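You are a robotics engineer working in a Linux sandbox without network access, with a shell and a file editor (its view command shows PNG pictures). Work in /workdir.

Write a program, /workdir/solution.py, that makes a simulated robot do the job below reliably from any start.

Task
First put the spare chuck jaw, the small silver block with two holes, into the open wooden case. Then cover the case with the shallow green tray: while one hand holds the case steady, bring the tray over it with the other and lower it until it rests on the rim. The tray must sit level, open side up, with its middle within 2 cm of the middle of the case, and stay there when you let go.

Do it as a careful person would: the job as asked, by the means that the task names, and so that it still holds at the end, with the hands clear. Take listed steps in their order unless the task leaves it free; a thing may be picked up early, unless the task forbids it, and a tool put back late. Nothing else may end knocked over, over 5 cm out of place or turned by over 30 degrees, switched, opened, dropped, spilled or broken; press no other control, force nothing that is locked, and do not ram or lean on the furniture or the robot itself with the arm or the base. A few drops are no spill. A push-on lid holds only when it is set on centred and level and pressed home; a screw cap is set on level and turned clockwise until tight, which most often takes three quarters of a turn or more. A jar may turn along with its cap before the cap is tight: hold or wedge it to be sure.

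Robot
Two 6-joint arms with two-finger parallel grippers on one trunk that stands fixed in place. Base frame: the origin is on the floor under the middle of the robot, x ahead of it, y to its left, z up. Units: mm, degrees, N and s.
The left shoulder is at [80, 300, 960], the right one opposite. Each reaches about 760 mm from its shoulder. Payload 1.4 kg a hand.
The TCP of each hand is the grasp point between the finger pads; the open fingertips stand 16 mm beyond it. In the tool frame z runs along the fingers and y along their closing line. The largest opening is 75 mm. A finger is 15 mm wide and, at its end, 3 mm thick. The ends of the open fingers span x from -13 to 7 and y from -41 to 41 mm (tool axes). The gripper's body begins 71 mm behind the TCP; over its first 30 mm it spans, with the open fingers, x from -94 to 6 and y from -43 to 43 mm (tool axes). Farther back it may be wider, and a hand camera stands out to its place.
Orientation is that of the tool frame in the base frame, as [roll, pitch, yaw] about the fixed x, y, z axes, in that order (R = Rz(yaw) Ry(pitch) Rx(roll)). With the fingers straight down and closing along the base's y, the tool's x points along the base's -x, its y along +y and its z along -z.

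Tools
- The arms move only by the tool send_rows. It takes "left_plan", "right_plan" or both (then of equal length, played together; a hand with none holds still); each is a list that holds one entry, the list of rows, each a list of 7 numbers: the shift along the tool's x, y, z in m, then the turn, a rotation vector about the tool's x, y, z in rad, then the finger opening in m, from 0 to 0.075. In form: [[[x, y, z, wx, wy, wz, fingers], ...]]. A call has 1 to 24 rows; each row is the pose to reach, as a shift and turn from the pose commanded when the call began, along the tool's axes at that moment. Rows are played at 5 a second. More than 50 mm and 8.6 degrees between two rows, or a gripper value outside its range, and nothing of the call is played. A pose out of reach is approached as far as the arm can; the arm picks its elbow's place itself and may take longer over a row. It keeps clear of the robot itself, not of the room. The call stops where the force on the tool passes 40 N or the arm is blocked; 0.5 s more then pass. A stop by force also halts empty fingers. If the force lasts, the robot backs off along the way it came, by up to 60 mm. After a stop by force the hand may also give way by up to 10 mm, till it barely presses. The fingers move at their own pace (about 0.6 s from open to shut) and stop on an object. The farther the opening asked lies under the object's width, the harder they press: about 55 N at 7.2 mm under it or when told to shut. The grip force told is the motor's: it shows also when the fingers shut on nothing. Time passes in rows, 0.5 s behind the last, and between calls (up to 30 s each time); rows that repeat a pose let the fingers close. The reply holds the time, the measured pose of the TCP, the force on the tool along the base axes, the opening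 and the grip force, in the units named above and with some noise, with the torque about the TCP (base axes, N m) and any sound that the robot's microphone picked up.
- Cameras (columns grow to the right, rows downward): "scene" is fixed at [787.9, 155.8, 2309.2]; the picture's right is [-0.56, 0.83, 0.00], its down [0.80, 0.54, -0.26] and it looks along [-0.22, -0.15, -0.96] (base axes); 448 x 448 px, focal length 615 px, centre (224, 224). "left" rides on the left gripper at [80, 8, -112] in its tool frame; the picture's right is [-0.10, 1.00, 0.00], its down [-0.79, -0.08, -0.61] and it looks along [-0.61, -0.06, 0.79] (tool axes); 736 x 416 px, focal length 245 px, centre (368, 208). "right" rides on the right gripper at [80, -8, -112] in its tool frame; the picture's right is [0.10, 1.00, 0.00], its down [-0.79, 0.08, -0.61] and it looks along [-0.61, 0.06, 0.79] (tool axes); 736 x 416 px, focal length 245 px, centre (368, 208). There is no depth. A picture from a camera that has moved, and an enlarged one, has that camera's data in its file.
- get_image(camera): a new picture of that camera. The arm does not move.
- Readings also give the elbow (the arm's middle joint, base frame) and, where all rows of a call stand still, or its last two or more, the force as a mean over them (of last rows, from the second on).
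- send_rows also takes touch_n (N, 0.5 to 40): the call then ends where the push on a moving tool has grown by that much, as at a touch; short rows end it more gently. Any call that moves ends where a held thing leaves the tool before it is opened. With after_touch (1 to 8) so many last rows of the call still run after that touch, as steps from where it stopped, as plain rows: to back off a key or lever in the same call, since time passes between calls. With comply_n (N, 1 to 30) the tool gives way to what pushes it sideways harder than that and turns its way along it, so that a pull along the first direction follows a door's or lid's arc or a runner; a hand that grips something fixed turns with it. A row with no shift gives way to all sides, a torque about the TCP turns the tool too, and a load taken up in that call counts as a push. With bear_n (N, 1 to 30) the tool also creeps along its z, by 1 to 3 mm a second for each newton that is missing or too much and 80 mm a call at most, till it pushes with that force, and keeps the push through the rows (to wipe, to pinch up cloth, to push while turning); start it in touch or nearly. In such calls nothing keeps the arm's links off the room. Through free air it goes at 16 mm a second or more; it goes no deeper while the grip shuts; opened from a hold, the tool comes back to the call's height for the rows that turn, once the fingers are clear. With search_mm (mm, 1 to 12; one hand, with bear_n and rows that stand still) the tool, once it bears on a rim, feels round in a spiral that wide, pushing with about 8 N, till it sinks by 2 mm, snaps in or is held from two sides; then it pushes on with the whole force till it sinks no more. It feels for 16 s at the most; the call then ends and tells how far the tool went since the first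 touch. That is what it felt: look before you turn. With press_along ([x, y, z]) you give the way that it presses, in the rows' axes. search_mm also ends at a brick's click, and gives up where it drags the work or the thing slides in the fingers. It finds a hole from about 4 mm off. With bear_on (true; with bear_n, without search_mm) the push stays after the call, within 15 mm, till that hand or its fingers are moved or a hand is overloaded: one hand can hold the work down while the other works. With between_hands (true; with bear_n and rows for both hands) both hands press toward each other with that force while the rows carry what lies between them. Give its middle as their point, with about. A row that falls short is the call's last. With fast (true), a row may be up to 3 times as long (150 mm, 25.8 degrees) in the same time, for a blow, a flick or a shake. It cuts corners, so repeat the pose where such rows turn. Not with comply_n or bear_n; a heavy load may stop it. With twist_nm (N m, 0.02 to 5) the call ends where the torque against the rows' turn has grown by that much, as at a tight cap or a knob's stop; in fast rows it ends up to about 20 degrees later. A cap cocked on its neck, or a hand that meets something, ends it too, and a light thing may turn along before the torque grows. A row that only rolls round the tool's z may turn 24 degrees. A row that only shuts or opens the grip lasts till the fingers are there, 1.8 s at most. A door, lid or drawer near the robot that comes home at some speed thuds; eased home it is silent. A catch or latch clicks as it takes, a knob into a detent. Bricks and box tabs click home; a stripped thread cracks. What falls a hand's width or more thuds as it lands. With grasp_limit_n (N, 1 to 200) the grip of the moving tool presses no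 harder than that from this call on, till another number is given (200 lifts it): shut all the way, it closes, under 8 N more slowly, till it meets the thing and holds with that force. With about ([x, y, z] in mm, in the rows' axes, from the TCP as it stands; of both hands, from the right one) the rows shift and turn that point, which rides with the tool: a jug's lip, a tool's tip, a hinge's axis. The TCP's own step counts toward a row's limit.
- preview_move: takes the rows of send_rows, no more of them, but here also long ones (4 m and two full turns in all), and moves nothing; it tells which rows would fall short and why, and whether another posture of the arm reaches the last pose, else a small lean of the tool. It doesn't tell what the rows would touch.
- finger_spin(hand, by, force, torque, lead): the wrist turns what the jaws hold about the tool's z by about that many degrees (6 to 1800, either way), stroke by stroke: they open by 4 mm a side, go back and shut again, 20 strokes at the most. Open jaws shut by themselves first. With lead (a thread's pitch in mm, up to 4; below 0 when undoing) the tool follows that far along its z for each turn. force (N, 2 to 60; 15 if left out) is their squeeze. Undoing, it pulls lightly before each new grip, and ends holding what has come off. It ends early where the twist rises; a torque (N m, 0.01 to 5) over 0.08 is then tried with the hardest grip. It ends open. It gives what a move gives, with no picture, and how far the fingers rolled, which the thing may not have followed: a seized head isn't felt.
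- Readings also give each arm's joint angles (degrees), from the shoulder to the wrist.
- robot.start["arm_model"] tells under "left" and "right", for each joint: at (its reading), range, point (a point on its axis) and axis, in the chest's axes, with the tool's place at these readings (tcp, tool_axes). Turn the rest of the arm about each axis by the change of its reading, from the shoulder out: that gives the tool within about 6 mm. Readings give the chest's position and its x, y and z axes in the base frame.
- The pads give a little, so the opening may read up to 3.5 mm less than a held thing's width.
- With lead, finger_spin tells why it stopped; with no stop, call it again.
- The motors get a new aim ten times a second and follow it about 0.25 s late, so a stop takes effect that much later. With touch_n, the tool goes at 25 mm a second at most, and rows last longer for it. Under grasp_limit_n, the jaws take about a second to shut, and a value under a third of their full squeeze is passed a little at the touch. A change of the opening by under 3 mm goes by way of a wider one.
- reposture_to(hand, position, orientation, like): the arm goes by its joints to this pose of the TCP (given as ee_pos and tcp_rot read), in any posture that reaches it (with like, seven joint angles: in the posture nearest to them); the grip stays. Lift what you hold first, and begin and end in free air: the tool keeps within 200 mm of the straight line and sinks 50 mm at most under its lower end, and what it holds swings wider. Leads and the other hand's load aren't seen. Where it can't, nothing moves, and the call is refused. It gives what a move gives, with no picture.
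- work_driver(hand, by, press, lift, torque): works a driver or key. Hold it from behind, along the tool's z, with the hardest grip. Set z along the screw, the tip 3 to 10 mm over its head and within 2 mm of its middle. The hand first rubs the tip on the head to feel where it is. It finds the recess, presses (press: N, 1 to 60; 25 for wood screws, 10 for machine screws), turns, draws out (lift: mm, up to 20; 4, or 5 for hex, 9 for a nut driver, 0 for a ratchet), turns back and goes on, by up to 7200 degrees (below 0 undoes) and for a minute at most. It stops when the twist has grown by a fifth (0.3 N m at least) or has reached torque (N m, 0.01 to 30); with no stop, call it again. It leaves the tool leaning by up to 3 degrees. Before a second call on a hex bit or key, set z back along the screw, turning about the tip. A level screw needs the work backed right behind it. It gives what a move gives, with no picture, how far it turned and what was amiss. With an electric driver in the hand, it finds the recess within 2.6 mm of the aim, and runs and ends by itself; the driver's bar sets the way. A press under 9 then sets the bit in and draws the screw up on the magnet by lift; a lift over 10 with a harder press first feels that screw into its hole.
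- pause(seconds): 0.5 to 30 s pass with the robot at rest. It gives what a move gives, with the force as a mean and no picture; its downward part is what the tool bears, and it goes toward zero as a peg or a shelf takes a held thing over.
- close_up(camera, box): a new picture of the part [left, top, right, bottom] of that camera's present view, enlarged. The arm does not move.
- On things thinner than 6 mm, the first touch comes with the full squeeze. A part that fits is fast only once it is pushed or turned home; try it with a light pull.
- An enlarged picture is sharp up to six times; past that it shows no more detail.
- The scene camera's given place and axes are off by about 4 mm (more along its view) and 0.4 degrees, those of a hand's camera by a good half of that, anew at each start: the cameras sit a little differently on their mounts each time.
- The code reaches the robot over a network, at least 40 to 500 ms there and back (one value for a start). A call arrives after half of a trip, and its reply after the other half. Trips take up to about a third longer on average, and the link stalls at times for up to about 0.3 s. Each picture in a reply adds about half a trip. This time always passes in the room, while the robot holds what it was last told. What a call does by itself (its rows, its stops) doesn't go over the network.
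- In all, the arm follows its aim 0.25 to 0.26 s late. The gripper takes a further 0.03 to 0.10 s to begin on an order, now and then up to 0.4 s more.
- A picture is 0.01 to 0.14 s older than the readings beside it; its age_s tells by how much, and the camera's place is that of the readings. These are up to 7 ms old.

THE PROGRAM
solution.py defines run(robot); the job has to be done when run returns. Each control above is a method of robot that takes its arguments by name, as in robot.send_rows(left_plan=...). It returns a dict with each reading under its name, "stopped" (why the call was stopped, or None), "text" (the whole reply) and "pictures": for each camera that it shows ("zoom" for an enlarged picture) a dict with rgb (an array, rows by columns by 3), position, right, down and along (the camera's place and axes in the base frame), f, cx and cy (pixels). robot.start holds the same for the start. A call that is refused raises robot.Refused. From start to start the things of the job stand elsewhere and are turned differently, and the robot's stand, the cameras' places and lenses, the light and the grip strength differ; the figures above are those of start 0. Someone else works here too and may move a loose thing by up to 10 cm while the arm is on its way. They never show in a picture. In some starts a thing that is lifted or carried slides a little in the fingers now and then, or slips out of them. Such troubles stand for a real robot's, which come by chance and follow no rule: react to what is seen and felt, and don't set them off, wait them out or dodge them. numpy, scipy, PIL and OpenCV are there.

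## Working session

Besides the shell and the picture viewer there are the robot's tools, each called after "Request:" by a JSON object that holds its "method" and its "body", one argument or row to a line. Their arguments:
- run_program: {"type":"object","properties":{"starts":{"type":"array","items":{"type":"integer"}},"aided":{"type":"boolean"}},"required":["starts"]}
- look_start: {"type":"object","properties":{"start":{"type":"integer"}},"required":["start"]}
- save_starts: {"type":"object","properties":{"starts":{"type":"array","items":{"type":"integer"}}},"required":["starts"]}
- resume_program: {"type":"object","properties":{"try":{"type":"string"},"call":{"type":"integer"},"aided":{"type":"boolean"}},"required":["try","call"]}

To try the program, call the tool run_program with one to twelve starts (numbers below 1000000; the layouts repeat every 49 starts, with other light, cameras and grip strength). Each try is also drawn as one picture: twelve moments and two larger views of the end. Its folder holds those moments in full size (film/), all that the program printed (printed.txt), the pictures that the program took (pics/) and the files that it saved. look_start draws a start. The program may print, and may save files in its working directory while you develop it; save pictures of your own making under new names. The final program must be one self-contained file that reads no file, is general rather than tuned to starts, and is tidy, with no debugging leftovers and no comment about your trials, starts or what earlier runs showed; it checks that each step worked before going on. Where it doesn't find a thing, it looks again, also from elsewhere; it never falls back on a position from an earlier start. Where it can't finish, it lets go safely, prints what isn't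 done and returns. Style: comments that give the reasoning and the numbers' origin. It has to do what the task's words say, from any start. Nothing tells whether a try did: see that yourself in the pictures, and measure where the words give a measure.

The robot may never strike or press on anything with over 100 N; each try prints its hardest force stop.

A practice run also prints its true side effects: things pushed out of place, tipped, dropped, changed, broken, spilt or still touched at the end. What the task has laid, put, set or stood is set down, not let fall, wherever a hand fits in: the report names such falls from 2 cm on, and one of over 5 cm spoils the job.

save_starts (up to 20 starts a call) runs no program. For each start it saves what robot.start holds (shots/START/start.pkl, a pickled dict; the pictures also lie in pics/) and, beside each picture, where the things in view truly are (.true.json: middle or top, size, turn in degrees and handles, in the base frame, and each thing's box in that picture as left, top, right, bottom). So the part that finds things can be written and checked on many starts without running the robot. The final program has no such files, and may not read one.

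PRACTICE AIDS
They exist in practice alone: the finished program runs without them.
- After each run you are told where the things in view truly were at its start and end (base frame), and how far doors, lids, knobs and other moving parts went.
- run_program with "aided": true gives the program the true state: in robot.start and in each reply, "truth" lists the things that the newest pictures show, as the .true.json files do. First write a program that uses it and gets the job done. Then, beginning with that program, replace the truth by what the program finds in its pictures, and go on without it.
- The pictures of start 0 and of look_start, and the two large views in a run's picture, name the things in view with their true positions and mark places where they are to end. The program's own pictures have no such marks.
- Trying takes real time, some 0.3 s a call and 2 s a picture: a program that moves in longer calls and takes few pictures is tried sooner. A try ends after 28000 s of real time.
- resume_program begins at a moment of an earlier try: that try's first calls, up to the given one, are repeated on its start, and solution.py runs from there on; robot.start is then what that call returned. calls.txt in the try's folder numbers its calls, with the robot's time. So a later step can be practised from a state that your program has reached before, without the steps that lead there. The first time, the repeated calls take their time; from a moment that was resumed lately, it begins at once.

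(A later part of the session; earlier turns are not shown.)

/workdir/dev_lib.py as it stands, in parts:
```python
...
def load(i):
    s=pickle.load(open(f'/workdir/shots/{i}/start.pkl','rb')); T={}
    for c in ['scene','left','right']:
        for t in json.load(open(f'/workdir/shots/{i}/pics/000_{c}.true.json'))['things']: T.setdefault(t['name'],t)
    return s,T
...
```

```bash
cd /workdir && cat src/b_vision.py
```

```text
# ---------------------------------------------------------------- pictures

class View:
    """A picture with its camera."""

    def __init__(self, picture):
        self.rgb = np.asarray(picture["rgb"], np.float32)
        axes = np.array([picture["right"], picture["down"], picture["along"]], float).T
        self.T = pose(picture["position"], Rotation.from_matrix(axes).as_matrix())
        self.f = float(picture["f"])
        self.centre = np.array([picture["cx"], picture["cy"]], float)
        self.size = np.array(self.rgb.shape[1::-1])
        self.hidden = np.zeros(self.rgb.shape[:2], np.uint8)
        self.white = np.ones(3, np.float32)

    def project(self, points):
        """Pixels and depths of points."""
        local = apply(inv(self.T), points)
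        return self.centre + self.f * local[..., :2] / np.maximum(local[..., 2:], 1e-3), local[..., 2]

    def on_plane(self, pixels, z):
        """Where the rays through pixels meet the level plane at height z."""
        flat = (np.asarray(pixels, float) - self.centre) / self.f
        rays = np.concatenate([flat, np.ones_like(flat[..., :1])], -1) @ self.T[:3, :3].T
        return self.T[:3, 3] + rays * (z - self.T[2, 3]) / np.minimum(rays[..., 2:], -1e-3)

    def sample(self, image, pixels, outside=0.0):
        at = (np.asarray(pixels) - 0.5).astype(np.float32)
        flat = at.reshape(1, -1, 2) if at.ndim < 3 else at
        values = cv2.remap(image, flat, None, cv2.INTER_LINEAR, borderValue=outside)
        return values.reshape(at.shape[:-1] + image.shape[2:])

    def paint(self, points, radius=0.0, into=None):
        """Fill the picture of the convex hull of points, grown by a radius in mm."""
        mask = np.zeros_like(self.hidden) if into is None else into
        pixels, depth = self.project(points)
        ahead = depth > 15
        if ahead.any():
            ring = np.exp(2j * np.pi * np.arange(10) / 10)
            grown = (pixels[ahead] @ [1, 1j])[:, None] + ring * (radius * self.f / depth[ahead, None])
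            grown = np.clip(np.stack([grown.real, grown.imag], -1).reshape(-1, 2) - 0.5, -9000, 9000)
            cv2.fillConvexPoly(mask, cv2.convexHull(np.round(grown * 8).astype(np.int32)), 1, shift=3)
        return mask

    def grey(self):
        """The camera's colour cast: bench, floor and walls are grey and fill most of a whole picture."""
        pixels = self.rgb[::4, ::4].reshape(-1, 3)
        top, low = pixels.max(1), pixels.min(1)
        dull = pixels[(low > 50) & (top < 245) & (top - low < 0.33 * top) & (pixels[:, 0] < pixels[:, 2] + 8)]
        if len(dull) < 50:
            return np.ones(3, np.float32)
        return np.median(dull / dull.mean(1, keepdims=True), 0)

    def channels(self):
        return np.moveaxis(cv2.GaussianBlur(self.rgb, (0, 0), 0.7) / self.white, -1, 0)

    def tint(self, name):
        """A thing's colour against grey of any brightness. It is linear, so it is at half height on an edge."""
        r, g, b = self.channels()
        return g - (r + b) / 2 if name == "tray" else r - b

    def colour(self, name):
        """Positive on pixels that have a thing's colour, negative elsewhere."""
        r, g, b = self.channels()
        total = r + g + b + 30
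        if name == "tray":
            return (np.minimum(g - r, g - b) - 4) / total - 0.045
        if name == "case":
            # Overexposed white would pass for wood once the cast is taken out, so blue has to be low as it came, too.
            warm = np.minimum(r - b - 0.075 * total, r * self.white[0] - b * self.white[2] - 0.03 * total)
            return np.minimum(warm, 3 * np.minimum(r - 0.97 * g, g - 0.66 * r)) / total
        if name == "red":
            return (r - 1.6 * np.maximum(g, b)) / total
        return np.minimum(np.minimum(r, g) - 2 * b, 2 * (r - 0.9 * g)) / total     # yellow

    def hide(self, hand, T, opening, margin):
        """Mark what an arm covers, with a margin in mm."""
        for points, radius in hand_parts(opening):
            self.paint(apply(T, points), radius + margin, self.hidden)
        if np.linalg.norm(self.T[:3, 3] - T[:3, 3]) > 160:      # not this hand's own camera
            for points, radius in camera_parts(hand):
                self.paint(apply(T, points), radius + margin, self.hidden)
            links = arm_points(hand, np.nan_to_num(joints(hand, T)))
            for k, radius in enumerate(LINK_RADII):
                self.paint(spread_along(links[k:k + 2], 40.0), radius + margin, self.hidden)

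    def covers(self, points):
        """The share of these points that is in the picture and not hidden."""
        pixels, depth = self.project(points)
        return np.mean((self.sample(self.hidden.astype(np.float32), pixels, 1.0) < 0.5) & (depth > 25))


# Size; radii of the lower, upper and upright edges; how far the walls draw in towards the foot.
SHAPES = {"case": (CASE, (3.0, 4.0, 4.0), 0.0), "tray": (TRAY, (2.0, 1.0, 9.0), 3.0)}


def outline(name, T, eye, spacing=4.0):
    """Points along a thing's outline as seen from eye, in the thing's frame,
    each with its edge's direction and the outward normal there."""
    size, rounding, taper = SHAPES[name]
    eye = apply(inv(T), eye)
    points, alongs, normals = [], [], []
    for k in range(3):
        for signs in ((-1, -1), (-1, 1), (1, -1), (1, 1)):
            faces = np.delete(np.eye(3), k, 0) * np.array(signs)[:, None]
            ends = faces.sum(0) + np.outer([-1, 1], np.eye(3)[k])
            radius = rounding[2 if k == 2 else int(ends[0, 2] > 0)]
            ends = ends * (size / 2 - np.outer(ends[:, 2] < 0, [taper, taper, 0])) + size[2] / 2 * UP
            faces = unit(faces - np.outer(faces[:, 2] == 0, UP) * taper / size[2])
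            # An edge is on the outline where one of its two faces is turned to the eye and the other is not.
            if np.prod(faces @ (eye - ends[0])) > 0:
                continue
            along, length = unit(ends[1] - ends[0]), np.linalg.norm(ends[1] - ends[0])
            axis = ends[0] - radius * faces.sum(0)
            normal = unit(np.cross(along, eye - axis))
            normal *= np.sign(normal @ faces.sum(0))
            trim = 2 + rounding[0 if k == 2 else 2]
            steps = np.arange(trim, length - trim, spacing)
            if name == "tray" and k == 0 and signs[1] < 0:
                steps = steps[abs(steps - length / 2) > 60]     # a white label covers the middle of a long wall
            points.append(axis + radius * normal + steps[:, None] * along)
            alongs.append(np.tile(along, (len(steps), 1)))
            normals.append(np.tile(normal, (len(steps), 1)))
    return np.vstack(points), np.vstack(alongs), np.vstack(normals)


class Fit:
    """A fitted pose, with what supports it."""

    def __init__(self, T, share=0.0, seen=0.0, spread=None):
        self.T = T
        self.share = share      # part of the outline in view that was found where the pose has it
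        self.seen = seen        # length of outline found, mm
        self.spread = np.full(6, 99.0) if spread is None else spread   # standard errors, mm and degrees


def moved(T, step, pivot):
    R = Rotation.from_rotvec(step[3:], degrees=True).as_matrix()
    return pose(pivot + step[:3] + R @ (T[:3, 3] - pivot), R @ T[:3, :3])


def find_edges(view, name, maps, T, reach):
    """For points on the outline of a pose, the nearest place across it where the thing's colour ends.
    Gives the points, their normals in the picture, the edges' pixels and which were found."""
    inside, tint = maps
    points, alongs, normals = outline(name, T, view.T[:3, 3])
    pixels, depth = view.project(apply(T, points))
    along = unit(view.project(apply(T, points + alongs))[0] - pixels)
    across = along[:, ::-1] * [1, -1]
    across *= np.sign(((view.project(apply(T, points + normals))[0] - pixels) * across).sum(1))[:, None]
    hidden = view.hidden.astype(np.float32)
    keep = (depth > 25) & (view.sample(hidden, pixels, 1.0) < 0.5)
    points, pixels, across = points[keep], pixels[keep], across[keep]
    if len(points) == 0:
        return points, across, pixels, np.zeros(0, bool)
    steps = np.arange(-reach - 4, reach + 5)
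    lines = pixels[:, None] + steps[None, :, None] * across[:, None]
    runs = np.lib.stride_tricks.sliding_window_view
    window = runs(view.sample(inside, lines), 9, axis=1)
    blocked = runs(view.sample(hidden, lines, 1.0), 9, axis=1).max(-1) > 0.1
    step = (window[..., :4].mean(-1) - window[..., 5:].mean(-1)) * ~blocked
    offsets = steps[4:-4]
    best = np.argmax(np.where(step > 0.6, step - 0.3 * abs(offsets) / reach, 0), 1)
    rows = np.arange(len(best))
    found = step[rows, best] > 0.6
    edges = pixels + offsets[best, None] * across
    # The mask's rim depends on its threshold; the steepest fall of the tint does not.
    # Shading on the rounded edges puts that fall half a pixel inside the outline.
    fine = np.arange(-3.5, 3.6, 0.5)
    profile = view.sample(tint, edges[:, None] + fine[None, :, None] * across[:, None])
    fall = np.maximum(profile[:, :-1] - profile[:, 1:], 0) ** 2 + 1e-6
    edges = edges + ((fall @ (fine[1:] - 0.25)) / fall.sum(1) + 0.5)[:, None] * across
    clear = ~blocked[:, reach]
    return points[clear | found], across[clear | found], edges[clear | found], found[clear | found]


def fit_outline(view, name, start, sigma, pivot=None, reach=40, maps=None):
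    """Move the pose `start` until its outline lies on the rim of the thing's colour. sigma says how far
    start may be out (3 shifts, 3 turns about pivot); it holds whatever the picture leaves open."""
    pivot = start[:3, 3] if pivot is None else pivot
    maps = maps or ((view.colour(name) > 0).astype(np.float32), view.tint(name))
    sigma, step = np.asarray(sigma, float), np.zeros(6)
    reaches = [r for r in (80, 80, 56, 40, 40, 28, 20, 14, 10, 7, 5, 4, 4) if r <= reach]
    for r in reaches:
        points, across, edges, found = find_edges(view, name, maps, moved(start, step, pivot), r)
        if found.sum() < 12:
            return Fit(start)
        points, across, edges = points[found], across[found], edges[found]

        def misses(x):
            return ((view.project(apply(moved(start, x, pivot), points))[0] - edges) * across).sum(1)

        for _ in range(3):
            miss = misses(step)
            slopes = np.stack([(misses(step + 0.01 * e) - miss) / 0.01 for e in np.eye(6)], 1)
            # Neighbouring points err alike, so a dozen of them count as one measurement good to 0.7 px.
            weight = 1 / (1 + (miss / (0.3 * r)) ** 2) ** 2 / (12 * max(0.7, 0.1 * r) ** 2)
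            normal = slopes.T @ (weight[:, None] * slopes) + np.diag(sigma ** -2)
            step = step - np.linalg.solve(normal, slopes.T @ (weight * miss) + step / sigma ** 2)
    good = (abs(misses(step)) < 2.0).sum()
    return Fit(moved(start, step, pivot), good / len(found), 4.0 * good, np.sqrt(np.diag(np.linalg.inv(normal))))


# The part of the bench that is searched: all that the arms reach, x and y.
WORK_LOW, WORK_HIGH = np.array([200.0, -560.0]), np.array([780.0, 800.0])


def search_box(view, name, z=BENCH):
    """Find the case or the tray standing level at height z anywhere in the work area: a Fit, or None."""
    size = SHAPES[name][0]
    mask = ((view.colour(name) > 0) & (view.hidden == 0)).astype(np.uint8)
    mask = cv2.morphologyEx(mask, cv2.MORPH_OPEN, np.ones((3, 3)))
    count, labels, stats, middles = cv2.connectedComponentsWithStats(mask)
    places = view.on_plane(middles, z + size[2] / 2)[:, :2]
    blobs = [k for k in range(1, count) if np.all((places[k] > WORK_LOW) & (places[k] < WORK_HIGH))]
    if not blobs:
        return None
    # Each pixel votes for or against being covered by the thing; hidden pixels abstain.
    votes = np.where(view.hidden > 0, 0, 2.0 * mask - 1).astype(np.float32)
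    biggest = max(blobs, key=lambda k: stats[k, cv2.CC_STAT_AREA])
    home, best = places[biggest], (0.0, None)
    for yaw in range(0, 90 if name == "case" else 180, 10):
        T = standing(home, yaw, z)
        shape = view.paint(apply(T, corners(size)))
        x, y, w, h = cv2.boundingRect(shape)
        if w * h == 0:
            continue
        total = cv2.filter2D(votes, -1, shape[y:y + h, x:x + w].astype(np.float32), anchor=(0, 0),
                             borderType=cv2.BORDER_CONSTANT)
        top, left = max(0, y - h), max(0, x - w)
        _, score, _, (u, v) = cv2.minMaxLoc(total[top:y + h, left:x + w])
        if score / shape.sum() > best[0]:
            middle = middles[biggest] + (left + u - x, top + v - y)
            best = (score / shape.sum(), standing(view.on_plane(middle, z + size[2] / 2), yaw, z))
    if best[0] < 0.2:
        return None
    return fit_outline(view, name, best[1], [30, 30, 4, 0.3, 0.3, 15], reach=14)


def search_machines(view):
    """The x and y of the deburrer's axis, from its yellow cup, its red switch and the gauge's red knob,
    of which any one may be out of sight; None if too little of them shows."""
    axes = np.stack(np.meshgrid(np.arange(520, 920, 3.0), np.arange(-480, 0, 3.0)), -1)
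    red, yellow = ((view.colour(name) > 0).astype(np.float32) for name in ("red", "yellow"))
    ring = [(np.cos(a), np.sin(a)) for a in np.arange(12) * np.pi / 6]

    def share(mask, offsets):
        at = [np.concatenate([axes + (x, y), np.full(axes.shape[:2] + (1,), z)], -1) for x, y, z in offsets]
        return np.mean([view.sample(mask, view.project(points)[0]) for points in at], 0)

    score = share(yellow, [(34 * x, 34 * y, 932) for x, y in ring])
    score -= share(yellow, [(62 * x, 62 * y, 932) for x, y in ring])
    for (x0, y0, z), radius in (((-92, 0, 845), 10), ((-75, 295, 884), 5)):
        score += share(red, [(x0 + radius * x, y0 + radius * y, z) for x, y in ring])
        score -= 1.5 * share(red, [(x0 + 35 * x, y0 + 35 * y, z) for x, y in ring])
    _, best, _, (column, row) = cv2.minMaxLoc(cv2.GaussianBlur(score, (0, 0), 1.0))
    return axes[row, column] if best > 0.9 else None


HOLES = 15.0       # the jaw's two dark sockets lie this far either side of its middle


def search_jaw(view, low, high, size=JAW, z=BENCH, cell=1.5, keep=3):
    """The likeliest places of the jaw between the corners low and high, as (score, pose), best first.
    Its silver mirrors the room and may be as grey as the bench, so the marks are two dark spots on a plain
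    face, and edges round that face. With size other than JAW it lies on a side and only the edges count."""
    middle = (np.asarray(low) + high) / 2
    steps = np.arange(-1, 1, cell / (np.linalg.norm(high - middle) + 60)) * (np.linalg.norm(high - middle) + 60)
    grid = np.stack(np.meshgrid(steps, steps), -1)
    pixels, depth = view.project(np.concatenate([grid + middle, np.full(grid.shape[:2] + (1,), z + size[2])], -1))
    blur = max(0.5, 0.4 * cell * view.f / max(np.median(depth), 50))
    rgb = view.sample(cv2.GaussianBlur(view.rgb, (0, 0), blur), pixels) / view.white
    light = np.log(rgb.mean(-1) + 12)
    unfit = (view.sample(view.hidden.astype(np.float32), pixels, 1.0) > 0.3) | (depth < 25)
    unfit |= (np.ptp(rgb, axis=-1) > 0.3 * rgb.max(-1)) | (rgb.mean(-1) < 0.35 * np.median(view.rgb))
    disc = cv2.getStructuringElement(cv2.MORPH_ELLIPSE, (int(12 / cell) | 1,) * 2)
    spots = cv2.GaussianBlur(cv2.morphologyEx(light, cv2.MORPH_BLACKHAT, disc), (0, 0), 1.2 / cell)
    slack_disc = np.ones((3, 3))
    length, width = int(size[0] / cell), int(size[1] / cell)
    found = []
    for yaw in range(0, 180, 5):
        spin = cv2.getRotationMatrix2D((-steps[0] / cell,) * 2, yaw, 1.0)
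        level, dark, bad = (cv2.warpAffine(a.astype(np.float32), spin, light.shape, borderMode=cv2.BORDER_REPLICATE)
                            for a in (light, spots, unfit))
        across, along = (np.minimum(abs(cv2.Sobel(level, -1, dx, 1 - dx)) / 0.4, 1) for dx in (0, 1))

        def both(image, offset, axis):
            return [np.roll(image, sign * round(offset / cell), axis) for sign in (-1, 1)]

        sides = both(cv2.dilate(cv2.blur(across - along, (length - 4, 1)), slack_disc), size[1] / 2, 0)
        sides += both(cv2.dilate(cv2.blur(along - across, (1, width - 4)), slack_disc), size[0] / 2, 1)
        edges = np.mean(np.sqrt(np.maximum(sides, 0)), 0)
        rough = np.maximum(across, along)
        if size is JAW:
            holes = np.minimum(*both(cv2.dilate(dark, slack_disc), HOLES, 1))
            plain = np.mean(both(cv2.blur(rough, (int(8 / cell), int(20 / cell))), 29, 1), 0)
            score = np.sqrt(np.clip(holes / 0.5, 0, 1)) * (edges - 0.5 * plain)
        else:
            score = edges - cv2.blur(rough, (length - int(10 / cell), width - int(10 / cell)))
        score -= 2 * np.maximum(cv2.blur(bad, (length, width)) - 0.12, 0)
        _, best, _, at = cv2.minMaxLoc(score)
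        xy = middle + turn(UP, yaw)[:2, :2] @ (steps[0] + cell * np.array(at))
        if np.all((xy > low) & (xy < high)):
            found.append((best, standing(xy, yaw, z)))
    found.sort(key=lambda item: -item[0])
    return [(score, T) for k, (score, T) in enumerate(found)
            if all(gap(T, other)[0] > 30 for _, other in found[:k])][:keep]
```

```bash
cd /workdir && cat src/c_plan.py; cat dev_lib.py; cat solution.py
```

```text
# ---------------------------------------------------------------- what is in the way

CASE_WALL, CASE_FLOOR, TRAY_WALL, TRAY_FLOOR = 11.0, 11.0, 3.0, 3.0    # thicknesses, from close-ups
RIM = BENCH + CASE[2]


class Block:
    """An upright prism with a rounded rectangle for its foot, solid or just a wall round that foot."""

    def __init__(self, T, size, top, wall=0.0, rounding=0.0):
        self.T = standing(T[:2, 3], heading(T), 0.0)
        self.half, self.top, self.wall, self.rounding = np.array(size[:2]) / 2, top, wall, rounding

    def distance(self, balls):
        local = apply(inv(self.T), balls[..., :3])
        over = abs(local[..., :2]) - self.half + self.rounding
        x, y = over[..., 0], over[..., 1]
        flat = np.hypot(np.maximum(x, 0), np.maximum(y, 0)) + np.minimum(np.maximum(x, y), 0) - self.rounding
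        if self.wall:
            flat = abs(flat + self.wall / 2) - self.wall / 2
        above = local[..., 2] - self.top
        inside = np.minimum(np.maximum(flat, above), 0)
        return np.hypot(np.maximum(flat, 0), np.maximum(above, 0)) + inside - balls[..., 3]


def clearance(balls, blocks):
    return np.min([block.distance(balls).min(-1) for block in blocks], 0)


def case_walls(case):
    return Block(case, CASE, RIM, CASE_WALL)


def solid(T, size, more=0.0):
    return Block(T, size, T[2, 3] + size[2] + more, rounding=9.0 if size is TRAY else 0.0)


# The machines are bolted down, so they keep their places relative to the deburrer's axis.
# Each is x, y, length in x, length in y, top, rounding, as measured in pictures.
MACHINES = ((0, 0, 104, 104, 942, 52),         # deburrer
            (0, 0, 130, 130, 814, 0),          # its foot
            (-58, 0, 50, 64, 876, 0),          # its switch box
            (-94, 0, 28, 36, 860, 0),          # its switch
            (-75, 295, 20, 20, 893, 10),       # the length gauge's knob
            (-50, 295, 84, 32, 862, 0),        # its slide
            (-48, 455, 106, 410, 816, 0),      # its plate
            (-78, 590, 46, 110, 848, 0),       # its display
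            (10, 800, 174, 224, 822, 0),       # parts scale
            (330, 300, 420, 1500, 1300, 0),    # tube rack, press and all else at the back
            (-300, -680, 1200, 400, 1500, 0))  # the lathe's control panel to the right
ROBOT_BEAM = Block(np.eye(4), (220, 770), 925)
BENCH_TOP = Block(np.eye(4), (5000, 5000), BENCH)


def machine_blocks(axis):
    return [Block(standing(axis + (x, y), 0), (dx, dy), top, rounding=r)
            for x, y, dx, dy, top, r in MACHINES] + [ROBOT_BEAM]


# ---------------------------------------------------------------- choosing grasps

# Openings of the fingers: round the jaw, to let go of it, round a wall of the case, round the tray's wall.
JAW_OPEN, JAW_LOOSE, CASE_OPEN, TRAY_OPEN = 58.0, 46.0, 34.0, 34.0
CASE_LOOSE, TRAY_LOOSE = 24.0, 20.0
OVER_RIM = 30.0        # height at which things are carried over the case's rim
GOOD_SLACK = 12.0      # the motors' readings are off by up to 5 degrees, so this much is wanted from a joint's end


def grade(*shares):
    """Merit of a choice from its margins, each as a share of the wanted one: the worst counts most."""
    shares = np.minimum(np.broadcast_arrays(*shares), 1.0)
    return shares.min(0) + 0.1 * shares.mean(0)


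def raised(T, by):
    T = np.array(T)
    T[..., 2, 3] += by
    return T


def reach(hand, T, *heights):
    """Joint margin, as a share of the wanted one, at a pose and at these heights over it."""
    return np.min([slack(joints(hand, raised(T, h))) for h in (0,) + heights], 0) / GOOD_SLACK


def room(hand, T, opening, blocks, *heights):
    """Clearance of the arm at a pose and at these heights over it."""
    return np.min([clearance(arm_balls(hand, raised(T, h), opening), blocks) for h in (0,) + heights], 0)


def jaw_grasps(size, twists=(0,)):
    """Grasps across the jaw's width, in its frame: the hand as it comes, the hand as it then holds the jaw,
    and the cost in merit. A hand that comes twisted turns the jaw square as it shuts, which helps the reach."""
    choices = list(itertools.product((0, 180), (-15, 0, 10, 20, 28, 35, 42), (0, -12, 12), twists))
    at = [[x * (size[0] > 60), 0, size[2] - 14 + max(lean - 28, 0) * 0.3] for _, lean, x, _ in choices]
    coming = np.array([pose(p, tool(yaw + twist, lean)) for p, (yaw, lean, _, twist) in zip(at, choices)])
    holding = np.array([pose(p, tool(yaw, lean)) for p, (yaw, lean, _, _) in zip(at, choices)])
    _, lean, x, twist = abs(np.array(choices).T)
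    return coming, holding, lean / 500 + x / 150 + twist / 80


def pick_merit(hand, T, blocks):
    """Merit of hand poses for taking the jaw off the bench or standing it there."""
    back = T @ pose([0, 0, -45])
    return grade(reach(hand, T, 20), reach(hand, back), room(hand, T, JAW_OPEN, blocks) / 16,
                 room(hand, back, JAW_OPEN, blocks) / 16)


def plan_jaw_place(hand, held, size, case, blocks):
    """Where in the case to stand the jaw, given the hand's pose in the jaw's frame: merit and the jaw's pose."""
    choices = np.array(list(itertools.product(range(0, 360, 15), (0, -16, 16, -32, 32), (0, -16, 16, -32, 32))))
    places = np.array([case @ standing((x, y), yaw, CASE_FLOOR) for yaw, x, y in choices])
    margin = reach(hand, places @ held, CASE[2] - CASE_FLOOR + OVER_RIM)
    fit = margin > max(0.1, min(margin.max(), 1.0) - 0.5)
    if not fit.any():
        return -1.0, None
    places, margin, choices = places[fit], margin[fit], choices[fit]
    walls = [case_walls(case)]
    free = np.minimum(room(hand, places @ held, JAW_LOOSE, walls + blocks),
                      clearance(placed(places, box_balls(size, 80.0)), walls))
    merit = grade(margin, free / 22) - np.hypot(choices[:, 1], choices[:, 2]) / 2000
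    return merit.max(), places[merit.argmax()]


def plan_jaw(jaw, size, case, blocks):
    """How to get the jaw into the case: merit, hand, the grasp as the hand comes and as it holds, and a spot.
    The spot is None if one grasp does it. Else it is where to stand the jaw on the bench for a second grasp."""
    coming, holding, cost = jaw_grasps(size, (0, -13, 13, -26, 26))
    around = blocks + [solid(case, CASE)]
    picks = sorted(((merit, hand, k) for hand in SIDE
                    for k, merit in enumerate(pick_merit(hand, jaw @ coming, around) - cost)), reverse=True)

    @functools.lru_cache(None)
    def place_merit(hand, k):
        return plan_jaw_place(hand, holding[k], size, case, blocks)[0]

    best = (-9.0, None, None, None, None)
    for merit, hand, k in picks[:120]:
        if merit <= best[0]:
            break
        merit = min(merit, place_merit(hand, k - k % 5) - cost[k])
        if merit > best[0]:
            best = (merit, hand, coming[k], holding[k], None)
    merit, hand, k = picks[0]
    if merit - 0.3 <= best[0]:
        return best
    second = jaw_grasps(size)[1][9]      # square, in the middle, leaning 20 degrees
    into, other = max((plan_jaw_place(h, second, size, case, blocks)[0], h) for h in SIDE)
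    spots = np.array([standing(jaw[:2, 3] + (x, y), yaw) for x in range(-200, 1, 40)
                      for y in range(-200, 201, 40) for yaw in range(0, 360, 30)])
    spots = spots[(spots[:, 0, 3] > bench_edge(blocks) + 70) & (reach(other, spots @ second, 20) > 0.5)]
    if len(spots):
        good = np.min([pick_merit(hand, spots @ holding[k], around), pick_merit(other, spots @ second, around),
                       clearance(placed(spots, box_balls(size, 80.0)), around) / 30], 0)
        good -= np.linalg.norm(spots[:, :2, 3] - jaw[:2, 3], axis=1) / 3000
        merit = min(merit, into, good.max()) - 0.3
        if merit > best[0]:
            best = (merit, hand, coming[k], holding[k], spots[good.argmax()])
    return best


def bench_edge(blocks):
    """The x of the bench's near edge, which is 380 mm in front of the deburrer's axis."""
    return blocks[0].T[0, 3] - 380


def tray_grasps():
    """Pinches on a long wall, and their cost. The middle is best, as the tray's weight cannot swing it between
    the pads there. For reach the hand leans along the wall, and if need be takes hold nearer its own end."""
    choices = list(itertools.product((-1, 1), (0, 180), (-10, 0, 10, 20, 28, 35), (0, 25, 50, 75)))
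    grasps = [pose([0, side * (TRAY[1] / 2 - 2.5), 27.0], tool(yaw, lean)) for side, yaw, lean, _ in choices]
    grasps = [shifted(G, -back * turn(UP, yaw)[:, 0]) for G, (_, yaw, _, back) in zip(grasps, choices)]
    return np.array(grasps), np.array([back / 150 + abs(lean) / 700 for _, _, lean, back in choices])


def case_holds():
    """Pinches on a wall of the case next to a corner: a tray laid askew leaves that corner free.
    The hand leans out over the corner, so that the fingers' thick parts stay away from the tray.
    The fingertips reach 17 mm under the rim, and the fingers clear the next wall's rim by 6 mm."""
    holds = []
    for wall, end, lean in itertools.product((0, 90, 180, 270), (-1, 1), (36, 44, 52)):
        cos, tan = np.cos(np.radians(lean)), np.tan(np.radians(lean))
        tip = [end * (CASE[0] / 2 - CASE_WALL - 17 * tan - 6 / cos), (CASE[1] - CASE_WALL) / 2, CASE[2] - 17]
        holds.append(standing((0, 0), wall, 0) @ pose(tip, tool(90 + 90 * end, lean)) @ pose([-6, 0, -16]))
    return np.array(holds)


def plan_cover(tray, case, blocks, grasp=None):
    """Choose together the left hand's grasp on the tray (unless it has one), the tray's final heading and the
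    right hand's hold on the case. Gives the merit, the grasp in the tray's frame, the tray's final pose
    and the hold in the case's frame."""
    if grasp is None:
        grasps, cost = tray_grasps()
        T = tray @ grasps
        pick = grade(reach("left", T, 50), room("left", T, TRAY_OPEN, blocks + [solid(case, CASE)]) / 15,
                     clearance(placed(T, camera_balls("left")), [solid(tray, TRAY)]) / 10)
    else:
        grasps, cost, pick = grasp[None], 0.0, 1.1
    covers = np.array([standing(case[:2, 3], yaw, RIM) for yaw in range(0, 360, 5)])
    T = covers[:, None] @ grasps
    # The gauge's knob ends just under the rim; the tray may pass over it, but rather not.
    under = clearance(placed(covers, tray_balls()), blocks)
    carry = np.minimum(grade(reach("left", T, OVER_RIM), np.minimum(0.55 + under / 40, under / 4)[:, None]), pick) - cost

    holds = case_holds()
    hands = arm_balls("right", case @ holds, CASE_WALL)
    hold = grade(reach("right", case @ holds, 50), clearance(hands, blocks) / 20)
    beside = np.array([solid(cover, TRAY, 8).distance(hands).min(-1) for cover in covers[:36]] * 2)
    steady = np.minimum(grade(beside / 14), hold)

    merit = np.minimum(carry[:, :, None], steady[:, None, :]) + 0.1 * (carry[:, :, None] + steady[:, None, :])
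    best = (-9.0, None, None, None)
    for index in np.argsort(-merit, axis=None)[:600]:
        c, g, h = np.unravel_index(index, merit.shape)
        if merit[c, g, h] <= best[0]:
            break
        apart = between(arm_balls("left", T[c, g], TRAY_LOOSE)[::3], hands[h, ::3])
        total = merit[c, g, h] - max(0.0, 1 - apart / 70)
        if total > best[0]:
            best = (total, grasps[g], covers[c], holds[h])
    return best


def camera_balls(hand):
    centre, radius = camera_parts(hand)[0]
    return np.append(centre, radius)[None]


@functools.lru_cache(None)
def tray_balls():
    """The tray's edges and its underside."""
    x, y = np.meshgrid(np.linspace(-150, 150, 16), np.linspace(-70, 70, 8))
    return np.vstack([box_balls(TRAY, 20.0), np.stack([x, y, 0 * x, 0 * x], -1).reshape(-1, 4)])
import glob,pickle,json,numpy as np
np.set_printoptions(precision=1,suppress=True,linewidth=170)
for f in sorted(glob.glob('/workdir/src/*.py')): exec(compile(open(f).read(),f,'exec'))
def load(i):
    s=pickle.load(open(f'/workdir/shots/{i}/start.pkl','rb')); T={}
    for c in ['scene','left','right']:
        for t in json.load(open(f'/workdir/shots/{i}/pics/000_{c}.true.json'))['things']: T.setdefault(t['name'],t)
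    return s,T
NAMES={'jaw':'soft chuck jaw','case':'small wooden case','tray':'finished parts tray'}
def tpose(T,n):
    t=T[NAMES[n]]; return standing(t['centre'],t['yaw'],t['foot_top_z'][0])
def rpose(r,h): return pose(r[h+'_ee_pos'],Rotation.from_euler('xyz',r[h+'_tcp_rot'],degrees=True).as_matrix())
def save(name,ims,cols):
    h=max(i.shape[0] for i in ims); w=max(i.shape[1] for i in ims)
    W=np.zeros((h*((len(ims)+cols-1)//cols),w*cols,3),np.uint8)
    for k,i in enumerate(ims): W[h*(k//cols):h*(k//cols)+i.shape[0],w*(k%cols):w*(k%cols)+i.shape[1]]=np.clip(i,0,255)
    cv2.imwrite('/workdir/pics/'+name+'.png',W[...,::-1])
def draw(v,name,T,im=None,c=(255,0,0)):
    im=v.rgb.copy() if im is None else im
    pts=outline(name,T,v.T[:3,3])[0]; px,d=v.project(apply(T,pts))
    for u in px[d>20]:
        if abs(u).max()<2000: cv2.circle(im,(int(u[0]),int(u[1])),1,c,-1)
    return im
def anchor(T):
    if 'deburrer switch' in T: return np.array(T['deburrer switch']['centre'][:2])+[92,0]
    if 'deburring cone' in T: return np.array(T['deburring cone']['centre'][:2])
    return np.array(T['gauge slide']['centre'][:2])+[52,-295]
import numpy as np, pickle
from scipy.spatial.transform import Rotation as Rot
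def rpy(a): return Rot.from_euler('xyz',a,degrees=True).as_matrix()
def ik(hand,p,R):
    side=1 if hand=='left' else -1
    base=np.array([60,300*side,960.])
    x,y,z=R.T
    W=np.array(p)-166.3*z-44*x
    d=W-base; psi=np.arctan2(d[1],d[0]); u=np.array([np.cos(psi),np.sin(psi),0]); n=np.array([-u[1],u[0],0])
    phi=np.arctan2(-z[2],z@u); yaw=np.arcsin(z@n)
    a5=np.sin(phi)*u+np.cos(phi)*np.array([0,0,1.])
    roll=np.arctan2(np.cross(-a5,x)@z,-a5@x)
    r=d@u-20-74*np.cos(phi); h=d[2]+74*np.sin(phi)
    L1,L2=264,np.hypot(245,60); D=np.hypot(r,h)
    c=(D*D-L1*L1-L2*L2)/(2*L1*L2)
    if abs(c)>1: return None
    bend=np.arccos(c)
    q2=np.arctan2(r,h)-np.arctan2(L2*np.sin(bend),L1+L2*np.cos(bend))
    q3=bend+np.arctan2(60,245)
    q4=phi-(q2+q3-np.pi/2)
    return np.degrees([psi,q2,q3,q4,yaw,roll])
def run(robot):
    T={t['name']:t for t in robot.start['truth']}
    rng=np.random.default_rng(1)
    L=[]
    up=[[[0,0,-0.02*i,0,0,0,0.075] for i in range(1,6)]]
    r=robot.send_rows(left_plan=up,right_plan=up)
    park={'left':([230,480,1040],[180,-25,225]),'right':([230,-480,1040],[180,-25,135])}
    def tool(yaw,al,be): return rpy([0,0,yaw])@rpy([be,0,0])@rpy([0,-al,0])@rpy([180,0,180])
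    def go(h,p,R): return robot.reposture_to(hand=h,position=[float(v) for v in p],orientation=[float(v) for v in Rot.from_matrix(R).as_euler('xyz',degrees=True)])
    for h,s in (('left',1),('right',-1)): go(h,[250,s*480,1040],tool(s*45,25,0))
    S=robot.get_image(camera='scene')['pictures']['scene']
    Z=[]
    for n,half in (('small wooden case',170),('finished parts tray',210),('soft chuck jaw',90)):
        d=np.array(T[n]['centre'])-S['position']; w=d@S['along']; u=S['cx']+S['f']*d@S['right']/w; v=S['cy']+S['f']*d@S['down']/w; k=half*S['f']/w
        Z.append(robot.close_up(camera='scene',box=[int(max(0,u-k)),int(max(0,v-k)),int(min(448,u+k)),int(min(448,v+k))])['pictures']['zoom'])
    for h,s in (('left',1),('right',-1)):
        n=0
        while n<9:
            name='finished parts tray' if h=='left' and n<5 else 'small wooden case'
            c=np.array(T[name]['centre'])
            base=np.degrees(np.arctan2(c[1]-300*s,c[0]-60))
            yaw=base+rng.uniform(-90,90); R=tool(yaw,rng.uniform(0,45),rng.uniform(-10,10))
            # camera axis (tilted up a bit) towards the object
            look=R@np.array([-0.25,0,0.97]); p=c-look*rng.uniform(260,330)-R@np.array([80,0,-112])
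            q=ik(h,p,R)
            if q is None or abs(q[3])>80 or abs(q[5])>110 or q[2]<30 or p[2]<975 or p[0]<200: continue
            try: go(h,p,R)
            except robot.Refused as e: print(e); n+=1; continue
            r=robot.pause(seconds=0.5)
            P=robot.get_image(camera=h)['pictures'][h]
            L.append((h,name,p,R,r,P)); n+=1
        go(h,[250,s*480,1040],tool(s*45,25,0))
    pickle.dump((T,S,Z,L),open('data.pkl','wb'))
```

```bash
cd /workdir && cat dev_t5.py; echo ------; cat dev_t6.py; echo -----; cat dev_t8.py; echo -----; cat dev_t9.py; python3 -c "
import pickle
s=pickle.load(open('shots/0/start.pkl','rb'))
print(s.keys()); print(s['arm_model']['left']); print(s['text'][:1500])"
```

```text
from dev_lib import *
from scipy.optimize import least_squares
for st in (0,7,39):
    T,S,Z,L=pickle.load(open(f'runs/007_start{st}/data.pkl','rb'))
    for n,z in zip(('case','tray'),Z):
        v=View(z); v.white=View(S).grey()
        f=fit_outline(v,n,tpose(T,n),[30,30,30,10,10,10]); print(st,n,'scene',f.T[:3,3]-tpose(T,n)[:3,3],rotvec(f.T[:3,:3]@tpose(T,n)[:3,:3].T),'share %.2f'%f.share,f.spread)
    for hand in ('left','right'):
        O=[]
        for h,name,p,R,r,P in L:
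            if h!=hand: continue
            n='tray' if 'tray' in name else 'case'; v=View(P); v.white=v.grey(); H=rpose(r,h)
            for pts,rad in hand_parts(75): v.paint(apply(H,pts),rad+2,v.hidden)
            f=fit_outline(v,n,tpose(T,n),[15,15,15,6,6,6],H[:3,3],56)
            maps=((v.colour(n) > 0).astype(np.float32), v.tint(n))
            pts,ac,ed,fo=find_edges(v,n,maps,f.T,5)
            O.append((v,n,H,joints(h,H),pts[fo],ac[fo],ed[fo],f))
        def model(x,q,H,mode):
            dq=x[:6].copy()
            T0,P=skeleton(hand,q)
            if mode>=2:
                o=np.array([np.cos(np.radians(q[0])),np.sin(np.radians(q[0])),0]); tip=T0[:3,3]-80*T0[:3,2]
                for j,k in ((1,0),(2,1),(3,2)): dq[j]+=x[14+j]*((tip-P[k])@o)/300
            return skeleton(hand,q+dq)[0]@inv(T0)@H@moved(np.eye(4),x[6:12]*(mode>=1),np.array([80,0,-112.]))
        for mode in (0,1,2):
            def res(x):
                out=[]
                for v,n,H,q,pts,ac,ed,f in O:
                    Ht=model(x,q,H,mode); Tn=tpose(T,n)
                    if n=='case': Tn=moved(Tn,np.array([x[12],x[13],0,0,0,x[14]]),Tn[:3,3])
                    out.append(((v.project(apply(H@inv(Ht)@Tn,pts))[0]-ed)*ac).sum(1)/3)
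                return np.concatenate(out+[x[:6]/4,x[6:9]/(8 if mode else 1),x[9:12]/(3 if mode else 1),x[12:15]/0.3,x[15:]/1])
            s=least_squares(res,np.zeros(18),loss='soft_l1',f_scale=0.5)
            e=np.array([gap(model(s.x,q,H,mode),tpose(T,n)@inv(f.T)@H) for v,n,H,q,pts,ac,ed,f in O])
            print('   ',hand,mode,'rms px %.2f'%(3*s.fun[:-18].std()),'dq',s.x[:6],'mount',s.x[6:12],'sag',s.x[15:],'pose err',e.mean(0),e.max(0))
------
from dev_lib import *
from scipy.optimize import least_squares
D={st:pickle.load(open(f'runs/007_start{st}/data.pkl','rb')) for st in (0,7,39)}
hand='left'
for size,rd,tp in [((330,170,45),(2,1,9),2),((330,170,45),(2,1,9),3),((330,170,45),(2,1,9),4),((330,170,45),(2,1,9),5),((330,170,45),(5,1,9),2),((330,170,45),(5,1,9),3),((328,168,45),(2,1,9),2),((328,168,45),(5,1,9),1),((330,170,44),(2,1,9),3)]:
  SHAPES['tray']=(np.array(size,float),rd,tp); o=f'{size} {rd} {tp}: '
  for st in D:
    T,S,Z,L=D[st]; O=[]
    v=View(Z[1]); v.white=View(S).grey()
    f=fit_outline(v,'tray',tpose(T,'tray'),[30,30,30,10,10,10]); o+=f"| dz {f.T[2,3]-800:.1f} tilt {tilt(f.T):.1f} "
    for h,name,p,R,r,P in L:
        if h!=hand: continue
        n='tray' if 'tray' in name else 'case'; v=View(P); v.white=v.grey(); H=rpose(r,h)
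        for pts,rad in hand_parts(75): v.paint(apply(H,pts),rad+2,v.hidden)
        f=fit_outline(v,n,tpose(T,n),[15,15,15,6,6,6],H[:3,3],56)
        maps=((v.colour(n) > 0).astype(np.float32), v.tint(n))
        pts,ac,ed,fo=find_edges(v,n,maps,f.T,4)
        O.append((v,n,H,joints(h,H),pts[fo],ac[fo],ed[fo],f))
    def model(x,q,H):
        return skeleton(hand,q+x[:6])[0]@inv(skeleton(hand,q)[0])@H@moved(np.eye(4),x[6:12],np.array([80,0,-112.]))
    def res(x):
        out=[]
        for v,n,H,q,pts,ac,ed,f in O:
            Ht=model(x,q,H); Tn=tpose(T,n)
            if n=='case': Tn=moved(Tn,np.array([x[12],x[13],0,0,0,x[14]]),Tn[:3,3])
            out.append(((v.project(apply(H@inv(Ht)@Tn,pts))[0]-ed)*ac).sum(1)/3)
        return np.concatenate(out+[x[:6]/4,x[6:9]/3,x[9:12]/.5,x[12:15]/0.3])
    s=least_squares(res,np.zeros(15),loss='soft_l1',f_scale=0.5,max_nfev=12)
    e=np.array([gap(model(s.x,q,H),tpose(T,n)@inv(f.T)@H) for v,n,H,q,pts,ac,ed,f in O if n=='tray'])
    o+='rms %.2f %s'%(3*s.fun[:-15].std(),e.mean(0))
  print(o)
-----
from dev_lib import *
import time
def lean(G): return np.degrees(np.arctan2(-(G[:2,2]@unit(G[:2,0])),-G[2,2]))
for i in range(49):
    s,T=load(i); B=machine_blocks(anchor(T)); jaw,case,tray=[tpose(T,n) for n in ('jaw','case','tray')]
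    t0=time.time(); m,h,g,g2,spot=plan_jaw(jaw,JAW,case,B+[solid(tray,TRAY)]); t1=time.time()
    o=f'{i:2d} jaw {m:.2f} '; m0=m
    if h: o+=f'{h[0]} lean {lean(g):3.0f} tw {gap(g,g2)[1]:3.0f} x {g[0,3]:3.0f} {"" if spot is None else spot[:2,3]}'
    m,g,c,hd=plan_cover(tray,case,B); o+=f' | cover {m:.2f} '
    if g is not None:
        o+=f"{'near' if (tray@g)[0,3]<tray[0,3] else 'far '} lean {lean(g):3.0f} off {abs(g[0,3]):.0f} turn {(heading(c)-heading(tray)+180)%360-180:4.0f} rel {(heading(c)-heading(case))%90:3.0f} hl {lean(hd):3.0f} slk {reach('left',tray@g,50)*12:3.0f} {reach('left',c@g,30)*12:3.0f} {reach('right',case@hd,45)*12:3.0f} bes {solid(c,TRAY,8).distance(arm_balls('right',case@hd,11.)).min():.0f} und {clearance(placed(c,tray_balls()),B):.0f} ap {between(arm_balls('left',c@g,20.),arm_balls('right',case@hd,24.)):.0f}"
    if m0<0.7 or m<1.1 or i<3: print(o,f'{t1-t0:.1f}s')
-----
from dev_lib import *
import time
def err(T,T0,m): return f"{T[:2,3]-T0[:2,3]} {(heading(T)-heading(T0)+m/2)%m-m/2:.1f}"
for i in range(49):
    s,T=load(i); v=View(s['pictures']['scene']); v.white=v.grey()
    for h in SIDE: v.hide(h,rpose(s,h),75,10)
    o=f'{i:2d} '; t0=time.time()
    for n,m in (('case',90),('tray',180)):
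        f=search_box(v,n); o+=f"{n} {err(f.T,tpose(T,n),m)} {f.share:.2f} | " if f else n+' none | '
    a=search_machines(v); o+=f'axis {None if a is None else a-anchor(T)} | '; t1=time.time()
    J=search_jaw(v,np.array([280,-480.]),np.array([720,200.]))
    o+=f"jaw vis {v.covers(apply(tpose(T,'jaw'),corners(JAW))):.1f} "+' '.join(f"{sc:.2f}"+('*' if gap(Tj,tpose(T,'jaw'))[0]<25 else '') for sc,Tj in J)
    print(o,err(J[0][1],tpose(T,'jaw'),180) if J else '')
print(t1-t0,time.time()-t1)
dict_keys(['stopped', 'text', 'time', 'left_ee_pos', 'left_tcp_rot', 'left_force', 'left_wrist_torque', 'left_grip_width', 'left_gripper_force', 'left_joint angles', 'left_elbow', 'right_ee_pos', 'right_tcp_rot', 'right_force', 'right_wrist_torque', 'right_grip_width', 'right_gripper_force', 'right_joint angles', 'right_elbow', 'chest position', 'chest axes', 'pictures', 'arm_model'])
{'at': [-0.28, 26.73, 0.0, 92.98, 60.69, 90.34, -0.35], 'range': [[-148.0, 173.0], [-88.0, 118.0], [0.0, 0.0], [2.0, 175.0], [-88.0, 88.0], [2.0, 178.0], [-118.0, 118.0]], 'point': [[60.0, 300.0, -40.9], [80.0, 300.1, 0.0], [80.0, 300.1, 0.0], [198.7, 300.7, 235.8], [441.3, 301.9, 166.5], [480.2, 302.1, 92.2], [440.5, 302.1, 57.2]], 'axis': [[0.0, 0.0, -1.0], [-0.0049, 1.0, 0.0], [0.0, 0.0, 0.0], [-0.0049, 1.0, 0.0], [-0.0049, 1.0, 0.0], [1.0, 0.0049, -0.0071], [0.0071, -0.0059, 1.0]], 'slides': [False, False, False, False, False, False, False], 'tcp': [395.6, 302.9, -73.5], 'tool_axes': [[-1.0, 0.0011, 0.0071], [0.0012, 1.0, 0.0058], [-0.0071, 0.0059, -1.0]]}
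time: 0.0
left_ee_pos: [395.7, 303.0, 886.6]
left_tcp_rot: [179.7, -0.4, 179.9]
left_force: [-0.5, 1.3, -0.4]
left_wrist_torque: [0.02, 0.0, 0.05]
left_grip_width: 74.9
left_gripper_force: 0.1
left_joint angles: [-0.3, 26.7, 0.0, 93.0, 60.7, 90.3, -0.3]
left_elbow: [199.2, 301.0, 1196.2]
right_ee_pos: [294.9, -566.6, 887.5]
right_tcp_rot: [-179.0, 0.0, 179.9]
right_force: [-0.4, -0.5, 0.5]
right_wrist_torque: [0.03, 0.0, 0.0]
right_grip_width: 74.9
right_gripper_force: 0.1
right_joint angles: [-43.4, 27.0, 0.0, 92.3, 60.0, 90.7, -43.3]
right_elbow: [162.1, -396.1, 1195.0]
chest position: [-0.0, 0.3, 959.9]
chest axes: [[1.0, 0.0, 0.0], [0.0, 1.0, 0.0], [0.0, 0.0, 1.0]]
```

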